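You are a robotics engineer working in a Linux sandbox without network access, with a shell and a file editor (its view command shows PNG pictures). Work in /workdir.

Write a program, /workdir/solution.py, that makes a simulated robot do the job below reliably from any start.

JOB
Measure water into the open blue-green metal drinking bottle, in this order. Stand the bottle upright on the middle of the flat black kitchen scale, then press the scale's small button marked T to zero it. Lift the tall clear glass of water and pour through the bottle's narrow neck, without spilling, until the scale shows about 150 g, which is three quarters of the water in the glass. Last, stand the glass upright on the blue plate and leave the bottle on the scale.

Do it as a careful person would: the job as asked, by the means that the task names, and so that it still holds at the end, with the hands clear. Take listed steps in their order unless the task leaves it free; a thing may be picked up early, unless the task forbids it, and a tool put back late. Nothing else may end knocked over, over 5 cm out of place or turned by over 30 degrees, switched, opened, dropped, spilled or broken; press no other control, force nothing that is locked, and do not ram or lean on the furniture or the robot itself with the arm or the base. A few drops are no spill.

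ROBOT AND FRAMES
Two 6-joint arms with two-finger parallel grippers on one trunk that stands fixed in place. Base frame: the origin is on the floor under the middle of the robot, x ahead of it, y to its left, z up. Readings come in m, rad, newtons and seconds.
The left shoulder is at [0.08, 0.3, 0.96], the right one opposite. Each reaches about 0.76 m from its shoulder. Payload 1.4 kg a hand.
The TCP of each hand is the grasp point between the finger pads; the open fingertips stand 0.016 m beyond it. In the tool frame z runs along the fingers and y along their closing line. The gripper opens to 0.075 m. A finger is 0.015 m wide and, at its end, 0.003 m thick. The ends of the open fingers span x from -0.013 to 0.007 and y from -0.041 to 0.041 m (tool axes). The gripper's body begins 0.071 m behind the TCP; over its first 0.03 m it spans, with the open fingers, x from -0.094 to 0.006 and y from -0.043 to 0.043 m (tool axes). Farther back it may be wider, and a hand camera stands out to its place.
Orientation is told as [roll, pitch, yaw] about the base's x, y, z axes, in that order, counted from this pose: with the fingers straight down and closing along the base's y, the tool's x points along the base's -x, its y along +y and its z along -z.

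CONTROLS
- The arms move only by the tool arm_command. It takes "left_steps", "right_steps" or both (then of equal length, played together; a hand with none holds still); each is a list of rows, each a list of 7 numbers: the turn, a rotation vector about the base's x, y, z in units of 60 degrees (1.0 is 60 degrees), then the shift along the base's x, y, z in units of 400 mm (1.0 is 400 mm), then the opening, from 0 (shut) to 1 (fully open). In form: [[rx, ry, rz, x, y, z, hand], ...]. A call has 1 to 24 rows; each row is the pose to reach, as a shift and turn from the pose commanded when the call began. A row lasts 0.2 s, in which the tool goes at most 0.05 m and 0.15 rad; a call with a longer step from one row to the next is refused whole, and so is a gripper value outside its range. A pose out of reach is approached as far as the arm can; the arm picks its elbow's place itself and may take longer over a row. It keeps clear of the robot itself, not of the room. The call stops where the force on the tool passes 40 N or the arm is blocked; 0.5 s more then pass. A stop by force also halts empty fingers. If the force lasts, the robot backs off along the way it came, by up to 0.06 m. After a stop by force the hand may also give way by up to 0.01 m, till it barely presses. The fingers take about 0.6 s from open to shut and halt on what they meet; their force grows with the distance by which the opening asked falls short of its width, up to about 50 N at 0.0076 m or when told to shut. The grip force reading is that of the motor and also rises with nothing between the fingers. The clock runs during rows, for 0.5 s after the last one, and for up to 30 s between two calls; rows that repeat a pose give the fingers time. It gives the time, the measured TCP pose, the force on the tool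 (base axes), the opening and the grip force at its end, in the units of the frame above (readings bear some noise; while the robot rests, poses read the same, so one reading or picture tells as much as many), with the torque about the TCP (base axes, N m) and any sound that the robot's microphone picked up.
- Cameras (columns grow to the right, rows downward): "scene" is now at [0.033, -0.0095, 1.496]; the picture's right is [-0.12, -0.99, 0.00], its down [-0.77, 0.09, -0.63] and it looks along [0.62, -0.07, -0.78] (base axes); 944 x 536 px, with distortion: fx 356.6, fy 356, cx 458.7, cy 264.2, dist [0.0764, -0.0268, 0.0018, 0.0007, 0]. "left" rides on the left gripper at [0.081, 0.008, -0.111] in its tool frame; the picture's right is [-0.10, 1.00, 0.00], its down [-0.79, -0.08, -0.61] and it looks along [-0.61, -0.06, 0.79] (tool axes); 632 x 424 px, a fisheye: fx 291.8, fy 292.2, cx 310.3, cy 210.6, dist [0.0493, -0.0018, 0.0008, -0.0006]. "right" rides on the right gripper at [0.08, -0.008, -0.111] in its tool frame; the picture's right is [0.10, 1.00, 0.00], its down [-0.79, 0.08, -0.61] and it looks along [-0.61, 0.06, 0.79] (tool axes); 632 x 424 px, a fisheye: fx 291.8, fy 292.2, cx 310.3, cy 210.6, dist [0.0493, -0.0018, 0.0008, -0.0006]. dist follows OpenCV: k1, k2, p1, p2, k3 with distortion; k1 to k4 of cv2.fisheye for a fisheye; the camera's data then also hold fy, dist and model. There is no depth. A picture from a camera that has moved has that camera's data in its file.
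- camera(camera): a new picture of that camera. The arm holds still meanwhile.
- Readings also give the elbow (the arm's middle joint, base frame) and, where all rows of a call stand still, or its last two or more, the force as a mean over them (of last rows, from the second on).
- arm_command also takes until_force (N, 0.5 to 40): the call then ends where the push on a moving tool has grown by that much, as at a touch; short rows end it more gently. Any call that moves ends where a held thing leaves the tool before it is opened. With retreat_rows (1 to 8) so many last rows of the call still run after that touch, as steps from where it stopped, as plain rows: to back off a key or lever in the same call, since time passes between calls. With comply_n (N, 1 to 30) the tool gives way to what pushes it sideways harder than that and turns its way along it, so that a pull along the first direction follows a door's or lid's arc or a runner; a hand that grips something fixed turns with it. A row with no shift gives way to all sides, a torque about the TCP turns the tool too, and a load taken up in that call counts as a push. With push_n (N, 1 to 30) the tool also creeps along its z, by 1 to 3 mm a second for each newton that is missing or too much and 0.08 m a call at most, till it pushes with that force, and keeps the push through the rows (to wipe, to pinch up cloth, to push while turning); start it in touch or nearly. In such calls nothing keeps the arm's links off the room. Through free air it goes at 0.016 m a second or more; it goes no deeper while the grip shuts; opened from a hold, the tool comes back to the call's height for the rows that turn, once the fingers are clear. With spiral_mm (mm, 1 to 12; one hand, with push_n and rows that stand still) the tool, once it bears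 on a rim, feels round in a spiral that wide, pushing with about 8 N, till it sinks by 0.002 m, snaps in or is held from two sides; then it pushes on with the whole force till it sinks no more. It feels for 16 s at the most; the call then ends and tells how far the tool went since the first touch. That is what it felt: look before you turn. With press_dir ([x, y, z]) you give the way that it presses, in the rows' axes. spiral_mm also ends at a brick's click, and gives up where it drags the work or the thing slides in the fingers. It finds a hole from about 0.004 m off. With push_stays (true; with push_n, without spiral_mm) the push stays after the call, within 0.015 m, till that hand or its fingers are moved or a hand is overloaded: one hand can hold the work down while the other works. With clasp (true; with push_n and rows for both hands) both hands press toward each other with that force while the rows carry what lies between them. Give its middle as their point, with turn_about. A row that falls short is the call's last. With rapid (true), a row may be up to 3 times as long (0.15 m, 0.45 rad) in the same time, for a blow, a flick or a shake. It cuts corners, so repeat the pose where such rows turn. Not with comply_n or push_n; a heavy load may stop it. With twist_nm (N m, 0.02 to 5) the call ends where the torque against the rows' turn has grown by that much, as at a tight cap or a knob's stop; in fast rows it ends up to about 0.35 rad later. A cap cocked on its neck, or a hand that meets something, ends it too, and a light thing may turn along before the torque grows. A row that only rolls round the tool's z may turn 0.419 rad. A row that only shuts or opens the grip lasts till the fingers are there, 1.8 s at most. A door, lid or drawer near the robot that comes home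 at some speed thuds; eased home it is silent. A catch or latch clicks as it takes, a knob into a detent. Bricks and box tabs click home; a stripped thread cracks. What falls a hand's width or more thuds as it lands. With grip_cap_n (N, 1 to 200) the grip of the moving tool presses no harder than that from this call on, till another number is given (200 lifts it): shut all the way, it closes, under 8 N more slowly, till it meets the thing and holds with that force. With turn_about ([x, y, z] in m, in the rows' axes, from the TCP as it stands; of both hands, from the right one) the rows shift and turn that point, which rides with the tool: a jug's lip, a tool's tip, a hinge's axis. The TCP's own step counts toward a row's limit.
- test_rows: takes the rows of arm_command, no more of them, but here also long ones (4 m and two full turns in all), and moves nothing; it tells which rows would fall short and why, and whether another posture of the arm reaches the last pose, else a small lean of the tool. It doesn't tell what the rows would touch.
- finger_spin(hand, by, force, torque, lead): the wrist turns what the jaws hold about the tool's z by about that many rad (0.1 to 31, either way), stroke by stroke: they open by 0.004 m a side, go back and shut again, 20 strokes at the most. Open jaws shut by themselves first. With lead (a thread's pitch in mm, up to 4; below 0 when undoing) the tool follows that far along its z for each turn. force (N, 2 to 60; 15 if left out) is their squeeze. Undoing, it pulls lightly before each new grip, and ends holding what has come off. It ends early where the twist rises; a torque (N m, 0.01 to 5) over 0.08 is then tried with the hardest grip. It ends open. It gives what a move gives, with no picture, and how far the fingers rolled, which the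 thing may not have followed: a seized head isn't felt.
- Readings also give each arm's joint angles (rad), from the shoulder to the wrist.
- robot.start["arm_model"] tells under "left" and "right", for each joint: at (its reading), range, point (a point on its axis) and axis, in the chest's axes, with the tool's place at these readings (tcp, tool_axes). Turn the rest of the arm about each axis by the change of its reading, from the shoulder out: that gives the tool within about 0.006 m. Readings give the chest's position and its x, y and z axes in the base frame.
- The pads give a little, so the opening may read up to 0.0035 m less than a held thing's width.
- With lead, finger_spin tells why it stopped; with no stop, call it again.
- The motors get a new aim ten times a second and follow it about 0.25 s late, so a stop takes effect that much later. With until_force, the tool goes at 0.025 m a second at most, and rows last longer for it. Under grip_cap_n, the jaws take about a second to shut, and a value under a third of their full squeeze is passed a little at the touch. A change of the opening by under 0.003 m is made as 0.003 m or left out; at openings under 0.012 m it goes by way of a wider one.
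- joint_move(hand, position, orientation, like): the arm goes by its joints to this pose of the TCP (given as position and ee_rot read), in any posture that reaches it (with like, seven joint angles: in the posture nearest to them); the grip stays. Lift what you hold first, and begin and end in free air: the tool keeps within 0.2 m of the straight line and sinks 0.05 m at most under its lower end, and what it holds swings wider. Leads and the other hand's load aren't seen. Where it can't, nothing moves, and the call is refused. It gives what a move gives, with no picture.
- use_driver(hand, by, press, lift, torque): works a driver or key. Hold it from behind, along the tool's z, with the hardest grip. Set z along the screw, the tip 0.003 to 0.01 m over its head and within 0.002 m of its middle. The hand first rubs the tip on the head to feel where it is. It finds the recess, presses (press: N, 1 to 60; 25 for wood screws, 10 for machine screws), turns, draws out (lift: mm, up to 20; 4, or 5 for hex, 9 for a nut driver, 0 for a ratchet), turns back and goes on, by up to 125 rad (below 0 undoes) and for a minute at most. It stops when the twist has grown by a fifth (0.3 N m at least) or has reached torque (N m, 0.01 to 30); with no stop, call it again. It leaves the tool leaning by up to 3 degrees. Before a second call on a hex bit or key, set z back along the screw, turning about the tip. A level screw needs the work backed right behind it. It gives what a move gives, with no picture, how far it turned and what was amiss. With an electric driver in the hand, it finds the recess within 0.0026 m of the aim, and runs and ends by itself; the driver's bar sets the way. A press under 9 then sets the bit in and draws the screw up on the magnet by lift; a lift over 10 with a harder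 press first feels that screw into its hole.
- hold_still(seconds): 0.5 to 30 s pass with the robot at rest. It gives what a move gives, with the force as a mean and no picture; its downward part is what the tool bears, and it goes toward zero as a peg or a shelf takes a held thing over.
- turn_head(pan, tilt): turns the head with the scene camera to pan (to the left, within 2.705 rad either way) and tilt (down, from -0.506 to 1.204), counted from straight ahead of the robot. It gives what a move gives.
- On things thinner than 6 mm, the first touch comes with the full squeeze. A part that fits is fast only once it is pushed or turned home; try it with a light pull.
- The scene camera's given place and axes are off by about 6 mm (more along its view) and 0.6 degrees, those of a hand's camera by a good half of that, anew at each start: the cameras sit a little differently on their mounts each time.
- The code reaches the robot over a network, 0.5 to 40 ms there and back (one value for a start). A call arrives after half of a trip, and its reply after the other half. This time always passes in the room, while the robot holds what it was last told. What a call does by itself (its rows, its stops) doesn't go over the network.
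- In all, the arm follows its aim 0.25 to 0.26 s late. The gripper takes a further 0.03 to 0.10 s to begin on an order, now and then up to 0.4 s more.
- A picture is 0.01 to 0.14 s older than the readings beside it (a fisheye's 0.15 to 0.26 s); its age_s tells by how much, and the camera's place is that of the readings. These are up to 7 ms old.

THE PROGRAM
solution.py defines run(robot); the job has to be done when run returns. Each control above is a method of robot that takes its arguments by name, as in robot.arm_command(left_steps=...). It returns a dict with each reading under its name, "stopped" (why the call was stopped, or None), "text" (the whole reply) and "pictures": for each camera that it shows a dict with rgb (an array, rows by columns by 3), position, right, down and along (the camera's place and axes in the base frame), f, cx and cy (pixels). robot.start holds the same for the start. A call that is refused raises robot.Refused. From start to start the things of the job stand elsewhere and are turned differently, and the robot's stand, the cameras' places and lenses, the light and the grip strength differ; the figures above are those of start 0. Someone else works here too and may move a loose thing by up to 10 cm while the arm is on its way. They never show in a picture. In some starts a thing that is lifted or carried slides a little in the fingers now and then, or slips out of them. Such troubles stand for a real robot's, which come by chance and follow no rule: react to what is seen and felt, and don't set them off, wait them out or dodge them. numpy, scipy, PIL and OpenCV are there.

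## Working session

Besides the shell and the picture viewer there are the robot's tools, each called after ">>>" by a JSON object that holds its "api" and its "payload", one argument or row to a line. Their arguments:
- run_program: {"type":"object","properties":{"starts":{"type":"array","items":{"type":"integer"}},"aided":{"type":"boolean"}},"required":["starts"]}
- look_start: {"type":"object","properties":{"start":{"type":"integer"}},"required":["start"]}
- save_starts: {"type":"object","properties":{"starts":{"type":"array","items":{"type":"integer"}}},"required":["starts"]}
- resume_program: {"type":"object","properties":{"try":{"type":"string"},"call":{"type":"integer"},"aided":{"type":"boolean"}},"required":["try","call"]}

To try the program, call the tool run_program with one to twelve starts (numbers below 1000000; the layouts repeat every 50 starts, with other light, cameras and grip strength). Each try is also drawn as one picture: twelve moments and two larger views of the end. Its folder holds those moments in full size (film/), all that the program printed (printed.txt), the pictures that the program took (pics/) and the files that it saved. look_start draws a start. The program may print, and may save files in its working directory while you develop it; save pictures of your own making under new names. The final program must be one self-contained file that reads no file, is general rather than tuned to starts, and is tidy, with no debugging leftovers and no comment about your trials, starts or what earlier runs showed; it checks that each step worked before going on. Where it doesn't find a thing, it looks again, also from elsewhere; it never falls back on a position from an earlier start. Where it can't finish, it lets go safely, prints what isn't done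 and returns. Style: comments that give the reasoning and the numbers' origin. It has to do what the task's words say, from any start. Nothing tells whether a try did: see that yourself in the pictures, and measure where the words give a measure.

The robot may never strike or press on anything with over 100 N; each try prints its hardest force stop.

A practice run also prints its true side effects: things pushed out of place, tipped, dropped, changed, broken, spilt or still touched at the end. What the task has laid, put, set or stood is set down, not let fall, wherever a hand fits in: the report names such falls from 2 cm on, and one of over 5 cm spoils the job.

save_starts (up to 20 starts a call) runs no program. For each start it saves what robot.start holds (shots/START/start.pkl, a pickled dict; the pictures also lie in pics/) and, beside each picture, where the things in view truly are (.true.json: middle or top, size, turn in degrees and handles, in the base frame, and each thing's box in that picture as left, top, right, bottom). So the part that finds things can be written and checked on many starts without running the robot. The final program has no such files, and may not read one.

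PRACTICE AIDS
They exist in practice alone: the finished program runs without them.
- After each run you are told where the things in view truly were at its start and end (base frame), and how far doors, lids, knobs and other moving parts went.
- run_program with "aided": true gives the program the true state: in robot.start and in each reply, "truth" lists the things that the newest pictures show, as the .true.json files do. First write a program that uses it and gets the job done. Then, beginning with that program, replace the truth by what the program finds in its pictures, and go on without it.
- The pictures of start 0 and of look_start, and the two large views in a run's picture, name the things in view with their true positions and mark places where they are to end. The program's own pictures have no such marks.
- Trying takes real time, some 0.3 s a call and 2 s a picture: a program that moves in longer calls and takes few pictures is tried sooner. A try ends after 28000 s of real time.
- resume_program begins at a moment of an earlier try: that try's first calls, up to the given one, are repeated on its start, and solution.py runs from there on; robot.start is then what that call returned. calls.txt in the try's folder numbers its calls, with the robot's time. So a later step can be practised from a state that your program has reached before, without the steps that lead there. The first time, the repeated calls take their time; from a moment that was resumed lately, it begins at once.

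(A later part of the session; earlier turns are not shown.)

>>> {"api": "run_program", "payload": {
  "starts": [230,280,330,171,221,271,187,237,287,151,201,251],
  "aided": true
}}

```text
start 230: the program ran to its end; ended at 354 s after 471 calls; force stops 0; side effects: spilled 5 ml or g; something was spilt; picture: runs/030_start230/film.png
truly, at the start (base frame, m): drinking bottle middle [0.553, 0.277, 1.007], turned -116.0 degrees; kitchen scale pan top [0.698, 0.05, 0.928], turned -90.0 degrees; kitchen scale tare button middle [0.594, -0.005, 0.929], slid to -0.0 (shut 0.0, open 0.002); tall glass middle [0.63, -0.193, 0.985], turned 33.0 degrees; side plate middle [0.805, -0.14, 0.92], turned -90.0 degrees; dishwasher power button middle [0.477, 0.288, 0.771], slid to -0.0 (shut 0.0, open 0.002); dishwasher program dial middle [0.468, 0.228, 0.777], turned to 0.0 degrees (shut 0.0, open 240.0); dishwasher start button middle [0.477, -0.052, 0.771], slid to -0.0 (shut 0.0, open 0.002); steel scourer middle [0.68, -0.3, 0.926]; mug middle [0.6, -0.618, 0.957], turned -90.0 degrees; top drawer middle [0.686, -0.51, 0.778], slid to 0.0 (shut 0.0, open 0.475); dish brush middle [0.77, -0.42, 0.93], turned -90.0 degrees; teaspoon middle [0.8, -0.27, 0.917], turned -5.0 degrees; second drawer middle [0.686, -0.51, 0.634], slid to 0.0 (shut 0.0, open 0.475)
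truly, at the end (base frame, m): drinking bottle middle [0.681, 0.044, 1.025], turned -136.0 degrees; kitchen scale pan top [0.698, 0.05, 0.928], turned -90.0 degrees; kitchen scale tare button middle [0.594, -0.005, 0.929], slid to -0.0 (shut 0.0, open 0.002); tall glass middle [0.763, -0.146, 0.994], turned 37.0 degrees; side plate middle [0.805, -0.14, 0.92], turned -90.0 degrees; dishwasher power button middle [0.477, 0.288, 0.771], slid to -0.0 (shut 0.0, open 0.002); dishwasher program dial middle [0.468, 0.228, 0.777], turned to 0.0 degrees (shut 0.0, open 240.0); mug middle [0.6, -0.618, 0.957], turned -90.0 degrees
truly, parts that move: kitchen scale tare button slides from 0 (shut) to 2 (open) mm: -0 at the start, -0 to 1 on the way, -0 at the end; dishwasher power button slides from 0 (shut) to 2 (open) mm: -0 at the start, -0 to -0 on the way, -0 at the end; dishwasher program dial turns from 0 (shut) to 240 (open) degrees: 0 at the start, 0 to 0 on the way, 0 at the end; dishwasher start button slides from 0 (shut) to 2 (open) mm: -0 at the start, -0 to -0 on the way, -0 at the end; top drawer slides from 0 (shut) to 475 (open) mm: 0 at the start, 0 to 0 on the way, 0 at the end; second drawer slides from 0 (shut) to 475 (open) mm: 0 at the start, 0 to 0 on the way, 0 at the end; wall cupboard light button slides from 0 (shut) to 2 (open) mm: -0 at the start, -0 to -0 on the way, -0 at the end
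Done: the scale shows 149 g.
calls 472 wall 2298 began 18:42:39 ended 19:21:25

start 280: the program ran to its end; ended at 290 s after 353 calls; force stops 0; side effects: none; picture: runs/030_start280/film.png
truly, at the start (base frame, m): drinking bottle middle [0.553, 0.277, 1.007], turned -116.0 degrees; kitchen scale pan top [0.698, 0.05, 0.928], turned -90.0 degrees; kitchen scale tare button middle [0.594, -0.005, 0.929], slid to -0.0 (shut 0.0, open 0.002); tall glass middle [0.63, -0.193, 0.985], turned 33.0 degrees; side plate middle [0.805, -0.14, 0.92], turned -90.0 degrees; dishwasher power button middle [0.477, 0.288, 0.771], slid to -0.0 (shut 0.0, open 0.002); dishwasher program dial middle [0.468, 0.228, 0.777], turned to 0.0 degrees (shut 0.0, open 240.0); dishwasher start button middle [0.477, -0.052, 0.771], slid to -0.0 (shut 0.0, open 0.002); steel scourer middle [0.68, -0.3, 0.926]; mug middle [0.6, -0.618, 0.957], turned -90.0 degrees; top drawer middle [0.686, -0.51, 0.778], slid to 0.0 (shut 0.0, open 0.475); dish brush middle [0.77, -0.42, 0.93], turned -90.0 degrees; teaspoon middle [0.8, -0.27, 0.917], turned -5.0 degrees; second drawer middle [0.686, -0.51, 0.634], slid to 0.0 (shut 0.0, open 0.475)
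truly, at the end (base frame, m): drinking bottle middle [0.683, 0.043, 1.025], turned -136.0 degrees; kitchen scale pan top [0.698, 0.05, 0.928], turned -90.0 degrees; kitchen scale tare button middle [0.594, -0.005, 0.929], slid to -0.0 (shut 0.0, open 0.002); tall glass middle [0.771, -0.15, 0.991], turned 35.0 degrees; side plate middle [0.805, -0.14, 0.92], turned -90.0 degrees; dishwasher power button middle [0.477, 0.288, 0.771], slid to -0.0 (shut 0.0, open 0.002); dishwasher program dial middle [0.468, 0.228, 0.777], turned to 0.0 degrees (shut 0.0, open 240.0); mug middle [0.6, -0.618, 0.957], turned -90.0 degrees
truly, parts that move: kitchen scale tare button slides from 0 (shut) to 2 (open) mm: -0 at the start, -0 to 0.8 on the way, -0 at the end; dishwasher power button slides from 0 (shut) to 2 (open) mm: -0 at the start, -0 to -0 on the way, -0 at the end; dishwasher program dial turns from 0 (shut) to 240 (open) degrees: 0 at the start, 0 to 0 on the way, 0 at the end; dishwasher start button slides from 0 (shut) to 2 (open) mm: -0 at the start, -0 to -0 on the way, -0 at the end; top drawer slides from 0 (shut) to 475 (open) mm: 0 at the start, 0 to 0 on the way, 0 at the end; second drawer slides from 0 (shut) to 475 (open) mm: 0 at the start, 0 to 0 on the way, 0 at the end; wall cupboard light button slides from 0 (shut) to 2 (open) mm: -0 at the start, -0 to -0 on the way, -0 at the end
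Done: the scale shows 150 g.
calls 354 wall 1758 began 18:43:45 ended 19:13:26

start 330: the program ran to its end; ended at 288 s after 342 calls; force stops 0; side effects: none; picture: runs/030_start330/film.png
truly, at the start (base frame, m): drinking bottle middle [0.553, 0.277, 1.007], turned -116.0 degrees; kitchen scale pan top [0.698, 0.05, 0.928], turned -90.0 degrees; kitchen scale tare button middle [0.594, -0.005, 0.929], slid to -0.0 (shut 0.0, open 0.002); tall glass middle [0.63, -0.193, 0.985], turned 33.0 degrees; side plate middle [0.805, -0.14, 0.92], turned -90.0 degrees; dishwasher power button middle [0.477, 0.288, 0.771], slid to -0.0 (shut 0.0, open 0.002); dishwasher program dial middle [0.468, 0.228, 0.777], turned to 0.0 degrees (shut 0.0, open 240.0); dishwasher start button middle [0.477, -0.052, 0.771], slid to -0.0 (shut 0.0, open 0.002); steel scourer middle [0.68, -0.3, 0.926]; mug middle [0.6, -0.618, 0.957], turned -90.0 degrees; top drawer middle [0.686, -0.51, 0.778], slid to 0.0 (shut 0.0, open 0.475); dish brush middle [0.77, -0.42, 0.93], turned -90.0 degrees; teaspoon middle [0.8, -0.27, 0.917], turned -5.0 degrees; second drawer middle [0.686, -0.51, 0.634], slid to 0.0 (shut 0.0, open 0.475)
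truly, at the end (base frame, m): drinking bottle middle [0.684, 0.042, 1.025], turned -136.0 degrees; kitchen scale pan top [0.698, 0.05, 0.928], turned -90.0 degrees; kitchen scale tare button middle [0.594, -0.005, 0.929], slid to -0.0 (shut 0.0, open 0.002); tall glass middle [0.775, -0.15, 0.991], turned 35.0 degrees; side plate middle [0.805, -0.14, 0.92], turned -90.0 degrees; dishwasher power button middle [0.477, 0.288, 0.771], slid to -0.0 (shut 0.0, open 0.002); dishwasher program dial middle [0.468, 0.228, 0.777], turned to 0.0 degrees (shut 0.0, open 240.0); mug middle [0.6, -0.618, 0.957], turned -90.0 degrees
truly, parts that move: kitchen scale tare button slides from 0 (shut) to 2 (open) mm: -0 at the start, -0 to 1.6 on the way, -0 at the end; dishwasher power button slides from 0 (shut) to 2 (open) mm: -0 at the start, -0 to -0 on the way, -0 at the end; dishwasher program dial turns from 0 (shut) to 240 (open) degrees: 0 at the start, 0 to 0 on the way, 0 at the end; dishwasher start button slides from 0 (shut) to 2 (open) mm: -0 at the start, -0 to -0 on the way, -0 at the end; top drawer slides from 0 (shut) to 475 (open) mm: 0 at the start, 0 to 0 on the way, 0 at the end; second drawer slides from 0 (shut) to 475 (open) mm: 0 at the start, 0 to 0 on the way, 0 at the end; wall cupboard light button slides from 0 (shut) to 2 (open) mm: -0 at the start, -0 to -0 on the way, -0 at the end
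Done: the scale shows 146 g.
calls 343 wall 1678 began 18:42:39 ended 19:10:59

start 171: the program ran to its end; ended at 271 s after 332 calls; force stops 0; side effects: none; picture: runs/030_start171/film.png
truly, at the start (base frame, m): drinking bottle middle [0.573, 0.232, 1.007], turned -164.0 degrees; kitchen scale pan top [0.698, 0.05, 0.928], turned -90.0 degrees; kitchen scale tare button middle [0.594, -0.005, 0.929], slid to -0.0 (shut 0.0, open 0.002); tall glass middle [0.62, -0.191, 0.985], turned 110.0 degrees; side plate middle [0.805, -0.14, 0.92], turned -90.0 degrees; dishwasher power button middle [0.477, 0.288, 0.771], slid to -0.0 (shut 0.0, open 0.002); dishwasher program dial middle [0.468, 0.228, 0.777], turned to 0.0 degrees (shut 0.0, open 240.0); steel scourer middle [0.68, -0.3, 0.926]; dishwasher start button middle [0.477, -0.052, 0.771], slid to -0.0 (shut 0.0, open 0.002); mug middle [0.6, -0.618, 0.957], turned -90.0 degrees; top drawer middle [0.686, -0.51, 0.778], slid to 0.0 (shut 0.0, open 0.475); kitchen scale middle [0.68, 0.05, 0.919], turned -90.0 degrees; dish brush middle [0.77, -0.42, 0.93], turned -90.0 degrees; teaspoon middle [0.8, -0.27, 0.917], turned -5.0 degrees; second drawer middle [0.686, -0.51, 0.634], slid to 0.0 (shut 0.0, open 0.475); side plate middle [0.835, 0.31, 0.92], turned -90.0 degrees
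truly, at the end (base frame, m): drinking bottle middle [0.678, 0.047, 1.025], turned -179.0 degrees; kitchen scale pan top [0.698, 0.05, 0.928], turned -90.0 degrees; kitchen scale tare button middle [0.594, -0.005, 0.929], slid to -0.0 (shut 0.0, open 0.002); tall glass middle [0.778, -0.144, 0.991], turned 112.0 degrees; side plate middle [0.805, -0.14, 0.92], turned -90.0 degrees; dishwasher power button middle [0.477, 0.288, 0.771], slid to -0.0 (shut 0.0, open 0.002); dishwasher program dial middle [0.468, 0.228, 0.777], turned to 0.0 degrees (shut 0.0, open 240.0); mug middle [0.6, -0.618, 0.957], turned -90.0 degrees
truly, parts that move: kitchen scale tare button slides from 0 (shut) to 2 (open) mm: -0 at the start, -0 to 0.8 on the way, -0 at the end; dishwasher power button slides from 0 (shut) to 2 (open) mm: -0 at the start, -0 to -0 on the way, -0 at the end; dishwasher program dial turns from 0 (shut) to 240 (open) degrees: 0 at the start, 0 to 0 on the way, 0 at the end; dishwasher start button slides from 0 (shut) to 2 (open) mm: -0 at the start, -0 to -0 on the way, -0 at the end; top drawer slides from 0 (shut) to 475 (open) mm: 0 at the start, 0 to 0 on the way, 0 at the end; second drawer slides from 0 (shut) to 475 (open) mm: 0 at the start, 0 to 0 on the way, 0 at the end; wall cupboard light button slides from 0 (shut) to 2 (open) mm: -0 at the start, -0 to -0 on the way, -0 at the end
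Done: the scale shows 149 g.
calls 333 wall 1913 began 18:42:38 ended 19:14:55

start 221: the program ran to its end; ended at 262 s after 307 calls; force stops 0; side effects: none; picture: runs/030_start221/film.png
truly, at the start (base frame, m): drinking bottle middle [0.573, 0.232, 1.007], turned -164.0 degrees; kitchen scale pan top [0.698, 0.05, 0.928], turned -90.0 degrees; kitchen scale tare button middle [0.594, -0.005, 0.929], slid to -0.0 (shut 0.0, open 0.002); tall glass middle [0.62, -0.191, 0.985], turned 110.0 degrees; side plate middle [0.805, -0.14, 0.92], turned -90.0 degrees; dishwasher power button middle [0.477, 0.288, 0.771], slid to -0.0 (shut 0.0, open 0.002); dishwasher program dial middle [0.468, 0.228, 0.777], turned to 0.0 degrees (shut 0.0, open 240.0); dishwasher start button middle [0.477, -0.052, 0.771], slid to -0.0 (shut 0.0, open 0.002); steel scourer middle [0.68, -0.3, 0.926]; top drawer middle [0.686, -0.51, 0.778], slid to 0.0 (shut 0.0, open 0.475); mug middle [0.6, -0.618, 0.957], turned -90.0 degrees; kitchen scale middle [0.68, 0.05, 0.919], turned -90.0 degrees; dish brush middle [0.77, -0.42, 0.93], turned -90.0 degrees; teaspoon middle [0.8, -0.27, 0.917], turned -5.0 degrees; side plate middle [0.835, 0.31, 0.92], turned -90.0 degrees; second drawer middle [0.686, -0.51, 0.634], slid to 0.0 (shut 0.0, open 0.475)
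truly, at the end (base frame, m): drinking bottle middle [0.679, 0.042, 1.025], turned -179.0 degrees; kitchen scale pan top [0.698, 0.05, 0.928], turned -90.0 degrees; kitchen scale tare button middle [0.594, -0.005, 0.929], slid to -0.0 (shut 0.0, open 0.002); tall glass middle [0.798, -0.141, 0.991], turned 112.0 degrees; side plate middle [0.805, -0.14, 0.92], turned -90.0 degrees; dishwasher power button middle [0.477, 0.288, 0.771], slid to -0.0 (shut 0.0, open 0.002); dishwasher program dial middle [0.468, 0.228, 0.777], turned to 0.0 degrees (shut 0.0, open 240.0); mug middle [0.6, -0.618, 0.957], turned -90.0 degrees
truly, parts that move: kitchen scale tare button slides from 0 (shut) to 2 (open) mm: -0 at the start, -0 to 0.6 on the way, -0 at the end; dishwasher power button slides from 0 (shut) to 2 (open) mm: -0 at the start, -0 to -0 on the way, -0 at the end; dishwasher program dial turns from 0 (shut) to 240 (open) degrees: 0 at the start, 0 to 0 on the way, 0 at the end; dishwasher start button slides from 0 (shut) to 2 (open) mm: -0 at the start, -0 to -0 on the way, -0 at the end; top drawer slides from 0 (shut) to 475 (open) mm: 0 at the start, 0 to 0 on the way, 0 at the end; second drawer slides from 0 (shut) to 475 (open) mm: 0 at the start, 0 to 0 on the way, 0 at the end; wall cupboard light button slides from 0 (shut) to 2 (open) mm: -0 at the start, -0 to -0 on the way, -0 at the end
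Done: the scale shows 148 g.
calls 308 wall 1644 began 18:42:39 ended 19:10:25

start 271: the program ran to its end; ended at 263 s after 302 calls; force stops 0; side effects: none; picture: runs/030_start271/film.png
truly, at the start (base frame, m): drinking bottle middle [0.573, 0.232, 1.007], turned -164.0 degrees; kitchen scale pan top [0.698, 0.05, 0.928], turned -90.0 degrees; kitchen scale tare button middle [0.594, -0.005, 0.929], slid to -0.0 (shut 0.0, open 0.002); tall glass middle [0.62, -0.191, 0.985], turned 110.0 degrees; side plate middle [0.805, -0.14, 0.92], turned -90.0 degrees; dishwasher power button middle [0.477, 0.288, 0.771], slid to -0.0 (shut 0.0, open 0.002); dishwasher program dial middle [0.468, 0.228, 0.777], turned to 0.0 degrees (shut 0.0, open 240.0); steel scourer middle [0.68, -0.3, 0.926]; dishwasher start button middle [0.477, -0.052, 0.771], slid to -0.0 (shut 0.0, open 0.002); mug middle [0.6, -0.618, 0.957], turned -90.0 degrees; top drawer middle [0.686, -0.51, 0.778], slid to 0.0 (shut 0.0, open 0.475); kitchen scale middle [0.68, 0.05, 0.919], turned -90.0 degrees; dish brush middle [0.77, -0.42, 0.93], turned -90.0 degrees; teaspoon middle [0.8, -0.27, 0.917], turned -5.0 degrees; second drawer middle [0.686, -0.51, 0.634], slid to 0.0 (shut 0.0, open 0.475); side plate middle [0.835, 0.31, 0.92], turned -90.0 degrees
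truly, at the end (base frame, m): drinking bottle middle [0.678, 0.041, 1.025], turned -179.0 degrees; kitchen scale pan top [0.698, 0.05, 0.928], turned -90.0 degrees; kitchen scale tare button middle [0.594, -0.005, 0.929], slid to -0.0 (shut 0.0, open 0.002); tall glass middle [0.784, -0.148, 0.991], turned 111.0 degrees; side plate middle [0.805, -0.14, 0.92], turned -90.0 degrees; dishwasher power button middle [0.477, 0.288, 0.771], slid to -0.0 (shut 0.0, open 0.002); dishwasher program dial middle [0.468, 0.228, 0.777], turned to 0.0 degrees (shut 0.0, open 240.0); mug middle [0.6, -0.618, 0.957], turned -90.0 degrees
truly, parts that move: kitchen scale tare button slides from 0 (shut) to 2 (open) mm: -0 at the start, -0 to 0.5 on the way, -0 at the end; dishwasher power button slides from 0 (shut) to 2 (open) mm: -0 at the start, -0 to -0 on the way, -0 at the end; dishwasher program dial turns from 0 (shut) to 240 (open) degrees: 0 at the start, 0 to 0 on the way, 0 at the end; dishwasher start button slides from 0 (shut) to 2 (open) mm: -0 at the start, -0 to -0 on the way, -0 at the end; top drawer slides from 0 (shut) to 475 (open) mm: 0 at the start, 0 to 0 on the way, 0 at the end; second drawer slides from 0 (shut) to 475 (open) mm: 0 at the start, 0 to 0 on the way, 0 at the end; wall cupboard light button slides from 0 (shut) to 2 (open) mm: -0 at the start, -0 to -0 on the way, -0 at the end
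Done: the scale shows 146 g.
calls 303 wall 1523 began 18:43:38 ended 19:09:23

start 187: the program ran to its end; ended at 274 s after 333 calls; force stops 0; side effects: none; picture: runs/030_start187/film.png
truly, at the start (base frame, m): drinking bottle middle [0.583, 0.196, 1.007], turned -124.0 degrees; kitchen scale pan top [0.698, 0.05, 0.928], turned -90.0 degrees; kitchen scale tare button middle [0.594, -0.005, 0.929], slid to -0.0 (shut 0.0, open 0.002); tall glass middle [0.53, -0.142, 0.985], turned -111.0 degrees; side plate middle [0.805, -0.14, 0.92], turned -90.0 degrees; dishwasher power button middle [0.477, 0.288, 0.771], slid to -0.0 (shut 0.0, open 0.002); dishwasher program dial middle [0.468, 0.228, 0.777], turned to 0.0 degrees (shut 0.0, open 240.0); steel scourer middle [0.68, -0.3, 0.926]; dishwasher start button middle [0.477, -0.052, 0.771], slid to -0.0 (shut 0.0, open 0.002); mug middle [0.6, -0.618, 0.957], turned -90.0 degrees; top drawer middle [0.686, -0.51, 0.778], slid to 0.0 (shut 0.0, open 0.475); kitchen scale middle [0.68, 0.05, 0.919], turned -90.0 degrees; dish brush middle [0.77, -0.42, 0.93], turned -90.0 degrees; teaspoon middle [0.8, -0.27, 0.917], turned -5.0 degrees; second drawer middle [0.686, -0.51, 0.634], slid to 0.0 (shut 0.0, open 0.475); side plate middle [0.835, 0.31, 0.92], turned -90.0 degrees
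truly, at the end (base frame, m): drinking bottle middle [0.684, 0.041, 1.025], turned -135.0 degrees; kitchen scale pan top [0.698, 0.05, 0.928], turned -90.0 degrees; kitchen scale tare button middle [0.594, -0.005, 0.929], slid to -0.0 (shut 0.0, open 0.002); tall glass middle [0.777, -0.145, 0.991], turned -117.0 degrees; side plate middle [0.805, -0.14, 0.92], turned -90.0 degrees; dishwasher power button middle [0.477, 0.288, 0.771], slid to -0.0 (shut 0.0, open 0.002); dishwasher program dial middle [0.468, 0.228, 0.777], turned to 0.0 degrees (shut 0.0, open 240.0); mug middle [0.6, -0.618, 0.957], turned -90.0 degrees
truly, parts that move: kitchen scale tare button slides from 0 (shut) to 2 (open) mm: -0 at the start, -0 to 0.5 on the way, -0 at the end; dishwasher power button slides from 0 (shut) to 2 (open) mm: -0 at the start, -0 to -0 on the way, -0 at the end; dishwasher program dial turns from 0 (shut) to 240 (open) degrees: 0 at the start, 0 to 0 on the way, 0 at the end; dishwasher start button slides from 0 (shut) to 2 (open) mm: -0 at the start, -0 to -0 on the way, -0 at the end; top drawer slides from 0 (shut) to 475 (open) mm: 0 at the start, 0 to 0 on the way, 0 at the end; second drawer slides from 0 (shut) to 475 (open) mm: 0 at the start, 0 to 0 on the way, 0 at the end; wall cupboard light button slides from 0 (shut) to 2 (open) mm: -0 at the start, -0 to -0 on the way, -0 at the end
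Done: the scale shows 148 g.
calls 334 wall 1865 began 18:43:45 ended 19:15:15

start 237: the program ran to its end; ended at 258 s after 299 calls; force stops 0; side effects: none; picture: runs/030_start237/film.png
truly, at the start (base frame, m): drinking bottle middle [0.583, 0.196, 1.007], turned -124.0 degrees; kitchen scale pan top [0.698, 0.05, 0.928], turned -90.0 degrees; kitchen scale tare button middle [0.594, -0.005, 0.929], slid to -0.0 (shut 0.0, open 0.002); tall glass middle [0.53, -0.142, 0.985], turned -111.0 degrees; side plate middle [0.805, -0.14, 0.92], turned -90.0 degrees; dishwasher power button middle [0.477, 0.288, 0.771], slid to -0.0 (shut 0.0, open 0.002); dishwasher program dial middle [0.468, 0.228, 0.777], turned to 0.0 degrees (shut 0.0, open 240.0); steel scourer middle [0.68, -0.3, 0.926]; dishwasher start button middle [0.477, -0.052, 0.771], slid to -0.0 (shut 0.0, open 0.002); mug middle [0.6, -0.618, 0.957], turned -90.0 degrees; top drawer middle [0.686, -0.51, 0.778], slid to 0.0 (shut 0.0, open 0.475); kitchen scale middle [0.68, 0.05, 0.919], turned -90.0 degrees; dish brush middle [0.77, -0.42, 0.93], turned -90.0 degrees; teaspoon middle [0.8, -0.27, 0.917], turned -5.0 degrees; second drawer middle [0.686, -0.51, 0.634], slid to 0.0 (shut 0.0, open 0.475); side plate middle [0.835, 0.31, 0.92], turned -90.0 degrees
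truly, at the end (base frame, m): drinking bottle middle [0.675, 0.041, 1.025], turned -135.0 degrees; kitchen scale pan top [0.698, 0.05, 0.928], turned -90.0 degrees; kitchen scale tare button middle [0.594, -0.005, 0.929], slid to -0.0 (shut 0.0, open 0.002); tall glass middle [0.791, -0.147, 0.991], turned -116.0 degrees; side plate middle [0.805, -0.14, 0.92], turned -90.0 degrees; dishwasher power button middle [0.477, 0.288, 0.771], slid to -0.0 (shut 0.0, open 0.002); dishwasher program dial middle [0.468, 0.228, 0.777], turned to 0.0 degrees (shut 0.0, open 240.0); mug middle [0.6, -0.618, 0.957], turned -90.0 degrees
truly, parts that move: kitchen scale tare button slides from 0 (shut) to 2 (open) mm: -0 at the start, -0 to -0 on the way, -0 at the end; dishwasher power button slides from 0 (shut) to 2 (open) mm: -0 at the start, -0 to -0 on the way, -0 at the end; dishwasher program dial turns from 0 (shut) to 240 (open) degrees: 0 at the start, 0 to 0 on the way, 0 at the end; dishwasher start button slides from 0 (shut) to 2 (open) mm: -0 at the start, -0 to -0 on the way, -0 at the end; top drawer slides from 0 (shut) to 475 (open) mm: 0 at the start, 0 to 0 on the way, 0 at the end; second drawer slides from 0 (shut) to 475 (open) mm: 0 at the start, 0 to 0 on the way, 0 at the end; wall cupboard light button slides from 0 (shut) to 2 (open) mm: -0 at the start, -0 to -0 on the way, -0 at the end
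Done: the scale shows 150 g.
calls 300 wall 1663 began 18:44:52 ended 19:12:56

start 287: the program ran to its end; ended at 286 s after 344 calls; force stops 0; side effects: none; picture: runs/030_start287/film.png
truly, at the start (base frame, m): drinking bottle middle [0.583, 0.196, 1.007], turned -124.0 degrees; kitchen scale pan top [0.698, 0.05, 0.928], turned -90.0 degrees; kitchen scale tare button middle [0.594, -0.005, 0.929], slid to -0.0 (shut 0.0, open 0.002); tall glass middle [0.53, -0.142, 0.985], turned -111.0 degrees; side plate middle [0.805, -0.14, 0.92], turned -90.0 degrees; dishwasher power button middle [0.477, 0.288, 0.771], slid to -0.0 (shut 0.0, open 0.002); dishwasher program dial middle [0.468, 0.228, 0.777], turned to 0.0 degrees (shut 0.0, open 240.0); steel scourer middle [0.68, -0.3, 0.926]; dishwasher start button middle [0.477, -0.052, 0.771], slid to -0.0 (shut 0.0, open 0.002); mug middle [0.6, -0.618, 0.957], turned -90.0 degrees; top drawer middle [0.686, -0.51, 0.778], slid to 0.0 (shut 0.0, open 0.475); kitchen scale middle [0.68, 0.05, 0.919], turned -90.0 degrees; dish brush middle [0.77, -0.42, 0.93], turned -90.0 degrees; teaspoon middle [0.8, -0.27, 0.917], turned -5.0 degrees; second drawer middle [0.686, -0.51, 0.634], slid to 0.0 (shut 0.0, open 0.475); side plate middle [0.835, 0.31, 0.92], turned -90.0 degrees
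truly, at the end (base frame, m): drinking bottle middle [0.682, 0.042, 1.025], turned -132.0 degrees; kitchen scale pan top [0.698, 0.05, 0.928], turned -90.0 degrees; kitchen scale tare button middle [0.594, -0.005, 0.929], slid to -0.0 (shut 0.0, open 0.002); tall glass middle [0.776, -0.147, 0.991], turned -117.0 degrees; side plate middle [0.805, -0.14, 0.92], turned -90.0 degrees; dishwasher power button middle [0.477, 0.288, 0.771], slid to -0.0 (shut 0.0, open 0.002); dishwasher program dial middle [0.468, 0.228, 0.777], turned to 0.0 degrees (shut 0.0, open 240.0); mug middle [0.6, -0.618, 0.957], turned -90.0 degrees
truly, parts that move: kitchen scale tare button slides from 0 (shut) to 2 (open) mm: -0 at the start, -0 to 0.4 on the way, -0 at the end; dishwasher power button slides from 0 (shut) to 2 (open) mm: -0 at the start, -0 to -0 on the way, -0 at the end; dishwasher program dial turns from 0 (shut) to 240 (open) degrees: 0 at the start, 0 to 0 on the way, 0 at the end; dishwasher start button slides from 0 (shut) to 2 (open) mm: -0 at the start, -0 to -0 on the way, -0 at the end; top drawer slides from 0 (shut) to 475 (open) mm: 0 at the start, 0 to 0 on the way, 0 at the end; second drawer slides from 0 (shut) to 475 (open) mm: 0 at the start, 0 to 0 on the way, 0 at the end; wall cupboard light button slides from 0 (shut) to 2 (open) mm: -0 at the start, -0 to -0 on the way, -0 at the end
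Done: the scale shows 149 g.
calls 345 wall 1734 began 18:44:54 ended 19:14:10

start 151: the program ran to its end; ended at 278 s after 338 calls; force stops 0; side effects: none; picture: runs/030_start151/film.png
truly, at the start (base frame, m): drinking bottle middle [0.445, 0.139, 1.007], turned -58.0 degrees; kitchen scale pan top [0.598, -0.05, 0.928], turned -90.0 degrees; kitchen scale tare button middle [0.494, -0.105, 0.929], slid to -0.0 (shut 0.0, open 0.002); tall glass middle [0.555, -0.313, 0.985], turned 174.0 degrees; side plate middle [0.705, -0.24, 0.92], turned -90.0 degrees; dishwasher power button middle [0.377, 0.188, 0.771], slid to -0.0 (shut 0.0, open 0.002); dishwasher start button middle [0.377, -0.152, 0.771], slid to -0.0 (shut 0.0, open 0.002); dishwasher program dial middle [0.368, 0.128, 0.777], turned to 0.0 degrees (shut 0.0, open 240.0); steel scourer middle [0.58, -0.4, 0.926]; kitchen scale middle [0.58, -0.05, 0.919], turned -90.0 degrees; side plate middle [0.735, 0.21, 0.92], turned -90.0 degrees; teaspoon middle [0.7, -0.37, 0.917], turned -5.0 degrees
truly, at the end (base frame, m): drinking bottle middle [0.604, -0.056, 1.025], turned -67.0 degrees; kitchen scale pan top [0.598, -0.05, 0.928], turned -90.0 degrees; kitchen scale tare button middle [0.494, -0.105, 0.929], slid to -0.0 (shut 0.0, open 0.002); tall glass middle [0.703, -0.242, 0.991], turned -175.0 degrees; side plate middle [0.705, -0.24, 0.92], turned -90.0 degrees; steel scourer middle [0.58, -0.4, 0.926]; dishwasher power button middle [0.377, 0.188, 0.771], slid to -0.0 (shut 0.0, open 0.002); dishwasher program dial middle [0.368, 0.128, 0.777], turned to 0.0 degrees (shut 0.0, open 240.0); dishwasher start button middle [0.377, -0.152, 0.771],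 slid to -0.0 (shut 0.0, open 0.002); mug middle [0.5, -0.718, 0.957], turned -90.0 degrees
truly, parts that move: kitchen scale tare button slides from 0 (shut) to 2 (open) mm: -0 at the start, -0 to 1 on the way, -0 at the end; dishwasher power button slides from 0 (shut) to 2 (open) mm: -0 at the start, -0 to -0 on the way, -0 at the end; dishwasher start button slides from 0 (shut) to 2 (open) mm: -0 at the start, -0 to -0 on the way, -0 at the end; dishwasher program dial turns from 0 (shut) to 240 (open) degrees: 0 at the start, 0 to 0 on the way, 0 at the end; top drawer slides from 0 (shut) to 475 (open) mm: 0 at the start, 0 to 0 on the way, 0 at the end; wall cupboard light button slides from 0 (shut) to 2 (open) mm: -0 at the start, -0 to -0 on the way, -0 at the end
Done: the scale shows 148 g.
calls 339 wall 1845 began 18:43:41 ended 19:14:49

start 201: the program ran to its end; ended at 281 s after 326 calls; force stops 0; side effects: none; picture: runs/030_start201/film.png
truly, at the start (base frame, m): drinking bottle middle [0.445, 0.139, 1.007], turned -58.0 degrees; kitchen scale pan top [0.598, -0.05, 0.928], turned -90.0 degrees; kitchen scale tare button middle [0.494, -0.105, 0.929], slid to -0.0 (shut 0.0, open 0.002); tall glass middle [0.555, -0.313, 0.985], turned 174.0 degrees; side plate middle [0.705, -0.24, 0.92], turned -90.0 degrees; dishwasher power button middle [0.377, 0.188, 0.771], slid to -0.0 (shut 0.0, open 0.002); dishwasher start button middle [0.377, -0.152, 0.771], slid to -0.0 (shut 0.0, open 0.002); dishwasher program dial middle [0.368, 0.128, 0.777], turned to 0.0 degrees (shut 0.0, open 240.0); steel scourer middle [0.58, -0.4, 0.926]; kitchen scale middle [0.58, -0.05, 0.919], turned -90.0 degrees; side plate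 middle [0.735, 0.21, 0.92], turned -90.0 degrees; teaspoon middle [0.7, -0.37, 0.917], turned -5.0 degrees
truly, at the end (base frame, m): drinking bottle middle [0.598, -0.051, 1.025], turned -68.0 degrees; kitchen scale pan top [0.598, -0.05, 0.928], turned -90.0 degrees; kitchen scale tare button middle [0.494, -0.105, 0.929], slid to -0.0 (shut 0.0, open 0.002); tall glass middle [0.705, -0.244, 0.991], turned -179.0 degrees; side plate middle [0.705, -0.24, 0.92], turned -90.0 degrees; steel scourer middle [0.58, -0.4, 0.926]; dishwasher power button middle [0.377, 0.188, 0.771], slid to -0.0 (shut 0.0, open 0.002); dishwasher program dial middle [0.368, 0.128, 0.777], turned to 0.0 degrees (shut 0.0, open 240.0); dishwasher start button middle [0.377, -0.152, 0.771], slid to -0.0 (shut 0.0, open 0.002); mug middle [0.5, -0.718, 0.957], turned -90.0 degrees
truly, parts that move: kitchen scale tare button slides from 0 (shut) to 2 (open) mm: -0 at the start, -0 to 0.8 on the way, -0 at the end; dishwasher power button slides from 0 (shut) to 2 (open) mm: -0 at the start, -0 to -0 on the way, -0 at the end; dishwasher start button slides from 0 (shut) to 2 (open) mm: -0 at the start, -0 to -0 on the way, -0 at the end; dishwasher program dial turns from 0 (shut) to 240 (open) degrees: 0 at the start, 0 to 0 on the way, 0 at the end; top drawer slides from 0 (shut) to 475 (open) mm: 0 at the start, 0 to 0 on the way, 0 at the end; wall cupboard light button slides from 0 (shut) to 2 (open) mm: -0 at the start, -0 to -0 on the way, -0 at the end
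Done: the scale shows 151 g.
calls 327 wall 1680 began 18:44:58 ended 19:13:22

start 251: the program ran to its end; ended at 321 s after 347 calls; force stops 0; side effects: none; picture: runs/030_start251/film.png
truly, at the start (base frame, m): drinking bottle middle [0.445, 0.139, 1.007], turned -58.0 degrees; kitchen scale pan top [0.598, -0.05, 0.928], turned -90.0 degrees; kitchen scale tare button middle [0.494, -0.105, 0.929], slid to -0.0 (shut 0.0, open 0.002); tall glass middle [0.555, -0.313, 0.985], turned 174.0 degrees; side plate middle [0.705, -0.24, 0.92], turned -90.0 degrees; dishwasher power button middle [0.377, 0.188, 0.771], slid to -0.0 (shut 0.0, open 0.002); dishwasher start button middle [0.377, -0.152, 0.771], slid to -0.0 (shut 0.0, open 0.002); dishwasher program dial middle [0.368, 0.128, 0.777], turned to 0.0 degrees (shut 0.0, open 240.0); steel scourer middle [0.58, -0.4, 0.926]; kitchen scale middle [0.58, -0.05, 0.919], turned -90.0 degrees; side plate middle [0.735, 0.21, 0.92], turned -90.0 degrees; teaspoon middle [0.7, -0.37, 0.917], turned -5.0 degrees
truly, at the end (base frame, m): drinking bottle middle [0.601, -0.053, 1.025], turned -69.0 degrees; kitchen scale pan top [0.598, -0.05, 0.928], turned -90.0 degrees; kitchen scale tare button middle [0.494, -0.105, 0.929], slid to -0.0 (shut 0.0, open 0.002); tall glass middle [0.704, -0.242, 0.991], turned -173.0 degrees; side plate middle [0.705, -0.24, 0.92], turned -90.0 degrees; steel scourer middle [0.58, -0.4, 0.926]; dishwasher power button middle [0.377, 0.188, 0.771], slid to -0.0 (shut 0.0, open 0.002); dishwasher start button middle [0.377, -0.152, 0.771], slid to -0.0 (shut 0.0, open 0.002); dishwasher program dial middle [0.368, 0.128, 0.777], turned to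 0.0 degrees (shut 0.0, open 240.0); mug middle [0.5, -0.718, 0.957], turned -90.0 degrees
truly, parts that move: kitchen scale tare button slides from 0 (shut) to 2 (open) mm: -0 at the start, -0 to 1 on the way, -0 at the end; dishwasher power button slides from 0 (shut) to 2 (open) mm: -0 at the start, -0 to -0 on the way, -0 at the end; dishwasher start button slides from 0 (shut) to 2 (open) mm: -0 at the start, -0 to -0 on the way, -0 at the end; dishwasher program dial turns from 0 (shut) to 240 (open) degrees: 0 at the start, 0 to 0 on the way, 0 at the end; top drawer slides from 0 (shut) to 475 (open) mm: 0 at the start, 0 to 0 on the way, 0 at the end; wall cupboard light button slides from 0 (shut) to 2 (open) mm: -0 at the start, -0 to -0 on the way, -0 at the end
c104 STOPPED stopped (right hand): the held thing left the tool; the commanded pose is now the measured one
Trouble: the glass slipped out of the fingers.
Done: the scale shows 146 g.
calls 348 wall 1631 began 18:44:59 ended 19:12:34
```

```bash
cd /workdir && cat dev/wet.py dev/wet2.py dev/lip.py dev/rv.py; python3 dev/wet.py 3 30s230 30s280 30s330 30s171 30s221 30s271 30s187 30s237 30s287 30s151 30s201 30s251
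```

```text
import sys;sys.path.insert(0,'/workdir/dev')
from liptrue import *
def deck(L,i,W=260,H=170):
    v,T=noted(L,i);b=[m for m in L['notes'][:i] if m['tag']=='sight' and m['things'][0][0]=='Bottle'][-1]['things'][0]
    c=b[1];d=unit((c-v.lens.p)*[1,1,0]);r=np.cross(d,UP)
    # upright virtual camera toward the bottle's foot
    z=unit(c-v.lens.p);x=r;y=np.cross(z,x);f=330
    gx,gy=np.meshgrid(np.arange(W)-W/2,np.arange(H)-H*.5)
    P=v.lens.p+z+gx[...,None]*x/f+gy[...,None]*y/f
    im=cv2.remap(v.rgb,v.project(P).astype(np.float32),None,cv2.INTER_CUBIC)
    return (np.clip(im/255,0,1)**.6*255).astype(np.uint8)[...,::-1].copy()
o=[]
for run in sys.argv[2:]:
    try:
        L=load(run);W=[i for i,n in enumerate(L['notes']) if n['tag']=='weigh'];O=lips(L);top=np.argmax([x[1] for x in O])
        P=np.array([x[4] for x in O[:top+1] if x[1]>65.5])
        im=deck(L,W[-1]);P[:,1]
    except Exception as e: print(run,'skip',e);continue
    cv2.putText(im,f"{run} l{P[:,1].min():.0f}..{P[:,1].max():.0f} a{P[:,0].mean():.0f} h{P[:,2].max():.0f}",(2,165),0,.5,(0,0,255),1);o.append(im)
    print(run,'ahead',P[:,0].min().round(),P[:,0].max().round(),'left',P[:,1].round(),'up',P[:,2].max().round(),P[:,2].min().round())
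mont(o,int(sys.argv[1]))
import sys;sys.path.insert(0,'/workdir/dev')
from liptrue import *
def top(L,i,i0):
    v,T=noted(L,i);v0,_=noted(L,i0);S=T[0];b=[m for m in L['notes'][:i0] if m['tag']=='sight' and m['things'][0][0]=='Bottle'][-1]['things'][0]
    c=b[1];d=unit((c-v0.lens.p)*[1,1,0]);r=np.cross(d,UP)
    gx,gy=np.meshgrid(np.arange(-100,100.),np.arange(60,-70.,-1))
    P=c+(gx[...,None]*r+gy[...,None]*d)/1000
    loc=S.inverse().point(P.reshape(-1,3)).reshape(P.shape)
    return np.log(cv2.remap(v.rgb,v0.project(P).astype(np.float32),None,cv2.INTER_CUBIC).mean(2)+10),gx,gy,loc
def series(run):
    L=load(run);W=[i for i,n in enumerate(L['notes']) if n['tag']=='weigh'];O=lips(L)
    W=[i for i in W if L['notes'][i]['hold'] is not None];i0=W[0]
    ref=np.mean([top(L,i,i0)[0] for i in W[:2]],0);_,gx,gy,loc=top(L,i0,i0)
    ok=(ref<np.median(ref[(abs(gx)<50)&(gy<-40)])+.45)&~((abs(gx)<38+.1*gy)&(gy>-36));ok=cv2.erode(ok.astype(np.uint8),np.ones((5,5)))>0
    out=[]
    for i in W:
        d=cv2.GaussianBlur(top(L,i,i0)[0]-ref,(0,0),1.5);d-=np.median(d[ok]);wet=(d>.1)&ok
        o=[x for x in O if x[0]<L['notes'][i]['call']][-1]
        out.append((o[1],o[4],L['notes'][i].get('extra'),(wet&(gx<-20)).sum(),(wet&(gx>20)).sum()))
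    return out
if __name__=='__main__':
  for run in sys.argv[1:]:
    try: S=series(run)
    except Exception as e: print(run,e);continue
    keep=[s for k,s in enumerate(S) if (k+1==len(S) or S[k+1][0]!=s[0]) and (s[0]>62 or k+1==len(S))]
    print(run.ljust(6),' '.join(f"{t:.0f}({p[1]:.0f}):{l/10:.0f}/{r/10:.0f}" for t,p,_,l,r in keep))
import sys;sys.path.insert(0,'/workdir/dev')
from show import *
def watchpose(L,i):
    """left view refitted on the bottle"""
    v,T=noted(L,i);b=[n for n in L['notes'][:i] if n['tag']=='sight' and n['things'][0][0]=='Bottle'][-1]['things'][0];B=Bottle(b[1],b[2]);return v,T[0],B
def lipview(L,i,W=310,H=330,mm=.3,tag=''):
    v,S,B=watchpose(L,i);c=B.point(.195*UP);d=unit((c-v.lens.p)*[1,1,0]);r=np.cross(d,UP)
    gx,gy=np.meshgrid((np.arange(W)-W*.4)*mm/1000,(H*.62-np.arange(H))*mm/1000)
    im=cv2.remap(v.rgb,v.project(c+gx[...,None]*r+gy[...,None]*UP).astype(np.float32),None,cv2.INTER_CUBIC)
    im=(np.clip(im/255,0,1)**.7*255).astype(np.uint8)[...,::-1].copy()
    for x in(-22.3,0,22.3): cv2.drawMarker(im,(int(W*.4+x/mm),int(H*.62)),(0,0,255),0,6)
    cv2.putText(im,f"{tag} c{L['notes'][i]['call']}",(5,20),0,.6,(0,0,255),1);return im
if __name__=='__main__':
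    o=[]
    for a in sys.argv[2:]:
        run,cs=a.split(':');L=load(run);W=[i for i,n in enumerate(L['notes']) if n['tag']=='weigh']
        o+=[lipview(L,W[int(c)],tag=run) for c in cs.split(',')]
    mont(o,int(sys.argv[1]))
import sys;sys.path.insert(0,'/workdir/dev')
from liptrue import *
# right-camera crops at given tilts
o=[];tilts=[float(x) for x in sys.argv[1].split(',')]
for run in sys.argv[2:]:
    L=load(run);O=lips(L);top=np.argmax([x[1] for x in O])
    for t in tilts:
        c=min(O[:top+1],key=lambda x:abs(x[1]-t));im=pic(L,c[0])['rgb'][20:380,300:632];im=(np.clip(im/np.percentile(im,90),0,1)**.6*255).astype(np.uint8)[...,::-1].copy()
        cv2.putText(im,f"{run} {c[1]:.0f} l{c[4][1]:.0f} h{c[4][2]:.0f}",(3,352),0,.55,(0,0,255),1);o.append(im)
mont(o,len(tilts))
30s230 ahead -5.0 1.0 left [-2. -2. -2. -4. -4. -0. -0. -1. -0.  1. -0. -2. -1. -2. -1. -2. -0. -1. -1. -1. -2. -3. -5. -4.] up 43.0 29.0
30s280 ahead -4.0 -1.0 left [-4. -3. -3. -4. -5. -5. -6. -7. -8. -9. -9. -9. -8. -6. -6. -5.] up 42.0 28.0
30s330 ahead -6.0 -1.0 left [ -4.  -5.  -3.  -5.  -6.  -9.  -9. -10.  -8.  -9.  -9.  -9. -10.] up 46.0 23.0
30s171 ahead -2.0 1.0 left [-1. -1. -1. -6. -5. -6. -6. -7. -6. -6. -6. -5. -7. -8. -8. -9. -9. -9. -8. -8. -9. -9. -7.] up 37.0 22.0
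30s221 ahead -5.0 -0.0 left [ 7.  1.  2.  0. -2. -3. -5. -5. -3. -1. -1.  1.  0. -0.  0.] up 36.0 20.0
30s271 ahead -3.0 0.0 left [ -4.  -4.  -7.  -7.  -8.  -8.  -9.  -9. -10. -10.  -9. -11.] up 32.0 19.0
30s187 ahead -3.0 -1.0 left [-2. -2. -2. -2. -4. -4. -5. -6. -4. -5. -6. -6. -7. -7. -6. -8. -8. -9. -8. -8. -7. -8.] up 33.0 23.0
30s237 ahead -2.0 2.0 left [ -7.  -8.  -8.  -8.  -9.  -9.  -9.  -8. -10. -10. -11. -12. -12. -11. -11. -12. -12.] up 33.0 24.0
30s287 ahead -1.0 2.0 left [ 0. -1.  1. -0. -2. -3. -5. -4. -4. -4. -4. -4.] up 37.0 25.0
30s151 ahead 1.0 4.0 left [-1. -1. -1. -2. -2. -5. -4. -4. -4. -5. -5. -4. -5. -4. -5. -4. -4. -5. -5. -5.] up 25.0 17.0
30s201 ahead 1.0 3.0 left [-3. -5. -6. -6. -7. -8. -7. -8. -5. -5. -5. -5. -5. -4.] up 23.0 18.0
30s251 ahead -0.0 4.0 left [-1. -2. -2. -3. -3. -3. -4. -3. -5. -3. -3. -3.] up 25.0 18.0
```

View /workdir/pics/m.png

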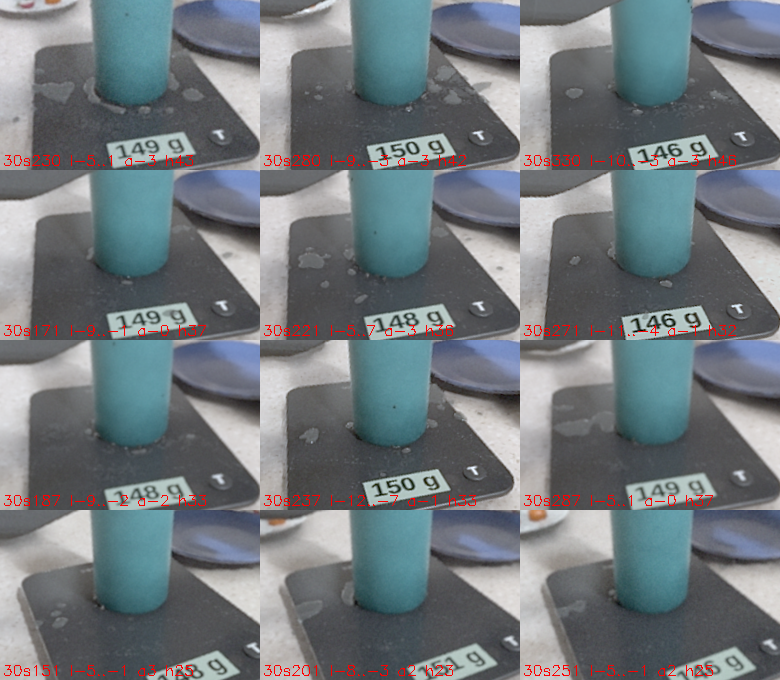

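```bash
cd /workdir && python3 dev/wet2.py 30s230 30s280 30s330 30s171 30s221 30s271 30s187 30s237 30s287 30s151 30s201 30s251; for s in 230 280 330; do grep -a "tilt" runs/030_start$s/notes.txt | sed -E 's/ tilt ([0-9.]+)\/([0-9.]+) miss(\[[^]]*\]).*/\1/' | tr '\n' ' '; echo; grep -a weigh runs/030_start$s/notes.txt | sed -E 's/.*weigh \[([0-9.-]+)\].*/\1/' | tr '\n' ' '; echo; done
```

```text
30s230 63(1):0/1 63(-1):0/0 64(-0):0/2 64(-3):3/1 65(-2):2/2 66(-2):3/4 67(-2):4/1 68(-2):3/3 68(-4):3/3 69(-4):4/55 70(-0):3/69 70(-0):4/70 71(-1):3/84 72(-0):4/78 73(1):8/76 73(-0):7/83 74(-2):8/72 75(-1):8/81 76(-2):5/91 76(-1):29/86 77(-2):28/86 78(-0):29/86 79(-1):33/87 80(-1):60/80 80(-1):74/84 81(-2):81/90 82(-3):85/94 83(-5):122/83 83(-4):113/86 0(-56):90/370
30s280 62(-5):0/0 63(-4):0/0 65(-5):0/1 66(-4):0/1 67(-3):0/78 68(-3):0/193 69(-4):0/191 70(-5):0/193 71(-5):0/193 72(-6):0/194 74(-7):2/200 74(-8):2/199 75(-9):3/198 77(-9):2/198 78(-9):8/200 79(-8):9/198 80(-6):9/202 81(-6):14/195 82(-5):15/201 0(82):11/427
30s330 63(-7):0/0 65(-4):0/0 66(-4):0/0 68(-5):0/14 69(-3):0/56 71(-5):0/63 72(-6):0/66 73(-9):0/65 75(-9):0/65 77(-10):0/67 78(-8):0/68 80(-9):0/65 81(-9):0/66 82(-9):24/92 82(-10):24/98 0(168):20/425
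30s171 62(-3):0/0 63(-1):0/0 63(-1):0/0 65(-1):0/0 65(0):0/3 66(-1):0/21 67(-1):0/24 68(-1):0/22 68(-6):0/23 69(-5):0/23 70(-6):0/31 70(-6):0/30 71(-7):1/30 72(-6):1/28 73(-6):1/32 73(-6):1/31 74(-5):1/30 75(-7):0/31 76(-8):1/33 76(-8):3/34 77(-9):3/32 78(-9):3/34 79(-9):2/32 80(-8):3/32 80(-8):4/29 81(-9):3/41 82(-9):3/39 82(-7):4/39 0(-84):0/467
30s221 62(2):0/1 63(1):0/2 64(2):3/2 65(1):6/2 66(7):6/28 68(1):6/26 69(2):6/26 70(0):7/26 71(-2):7/27 72(-3):7/27 73(-5):7/33 74(-5):7/34 75(-3):7/80 76(-1):30/88 78(-1):28/121 79(1):29/156 80(0):38/163 81(-0):43/138 82(0):84/91 3(-101):59/381
30s271 63(-4):0/0 65(-5):0/0 66(-4):0/0 67(-4):0/1 69(-7):0/2 70(-7):0/1 72(-8):0/0 74(-8):0/0 75(-9):0/0 76(-9):0/1 78(-10):0/0 80(-10):2/2 81(-9):14/0 81(-11):14/4 3(-103):12/440
30s187 62(-2):0/0 63(-2):0/0 64(-1):0/0 65(-2):0/0 65(-2):0/1 66(-2):0/3 67(-2):0/4 67(-2):0/35 68(-2):0/38 69(-4):0/38 70(-4):0/40 70(-5):0/40 71(-6):0/40 72(-4):0/41 73(-5):0/40 73(-6):5/41 74(-6):6/42 75(-7):6/43 76(-7):5/40 76(-6):13/41 78(-8):12/40 78(-8):13/42 79(-9):13/42 79(-8):20/41 80(-8):13/44 81(-7):17/42 82(-8):20/60 0(21):2/443
30s237 62(-7):0/0 63(-8):0/0 64(-6):0/0 66(-7):0/0 66(-8):0/51 68(-8):0/51 69(-8):0/50 70(-9):0/52 71(-9):0/52 72(-9):0/52 73(-8):0/52 74(-10):10/48 75(-10):33/50 76(-11):34/50 78(-12):33/51 79(-12):34/50 80(-11):34/50 81(-11):34/50 81(-12):33/51 82(-12):33/50 3(-96):32/416
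30s287 63(0):0/0 65(-0):20/0 66(0):8/2 68(-1):7/1 69(1):8/1 70(-0):7/4 72(-2):9/1 73(-3):8/1 75(-5):8/1 77(-4):59/3 78(-4):82/2 80(-4):87/13 81(-4):122/18 82(-4):124/18 1(-33):76/347
30s151 62(1):0/0 63(1):21/0 64(1):23/0 65(1):22/1 65(1):22/1 66(-1):22/1 67(-1):23/1 67(-1):23/1 68(-2):22/1 69(-2):23/1 70(-5):22/1 71(-4):24/1 72(-4):24/1 72(-4):24/2 73(-5):26/6 73(-5):26/8 74(-4):26/8 75(-5):28/9 76(-4):29/15 76(-5):25/16 77(-4):29/20 78(-4):31/28 79(-5):32/15 80(-5):31/26 80(-5):40/33 1(-6):23/292
30s201 63(-2):0/0 64(-3):0/0 65(-2):0/0 67(-3):0/0 68(-5):0/0 69(-6):0/1 70(-6):0/1 71(-7):0/1 72(-8):0/2 73(-7):0/0 74(-8):0/1 75(-5):0/5 76(-5):0/6 78(-5):1/12 79(-5):29/11 80(-5):71/18 80(-4):67/20 0(97):58/273
30s251 63(-0):0/1 64(-1):0/1 66(-1):1/11 68(-2):1/24 69(-2):0/20 71(-3):0/50 72(-3):0/40 73(-3):1/51 75(-4):2/73 76(-3):2/90 78(-5):5/108 80(-3):12/128 80(-3):50/134 81(-3):51/137 0(0):37/361
60.0 60.8 61.5 62.3 63.0 63.8 64.5 65.3 66.0 66.8 67.5 68.3 69.0 69.8 70.5 71.3 72.0 72.8 73.5 74.3 75.0 75.8 76.5 77.3 78.0 78.8 79.5 80.3 81.0 81.8 82.5 82.9 
0.0 0.0 0.0 0.0 0.0 0.0 0.0 0.0 0.0 0.0 6.0 12.0 15.0 16.0 21.0 28.0 33.0 40.0 47.0 52.0 60.0 68.0 74.0 81.0 87.0 94.0 101.0 109.0 116.0 121.0 128.0 136.0 142.0 145.0 147.0 149.0 149.0 
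60.0 61.1 62.2 63.3 64.4 65.5 66.6 67.7 68.8 69.9 71.0 72.1 73.2 74.3 75.4 76.5 77.6 78.7 79.8 80.9 81.9 
0.0 0.0 0.0 0.0 0.0 0.0 0.0 3.0 11.0 17.0 30.0 38.0 47.0 55.0 65.0 74.0 82.0 94.0 105.0 115.0 125.0 135.0 142.0 145.0 148.0 150.0 150.0 
60.0 61.5 63.0 64.5 66.0 67.5 69.0 70.5 72.0 73.5 75.0 76.5 78.0 79.5 81.0 81.9 82.3 
0.0 0.0 0.0 0.0 0.0 0.0 8.0 17.0 29.0 47.0 55.0 67.0 82.0 95.0 109.0 121.0 134.0 140.0 145.0 146.0 147.0 146.0 
```

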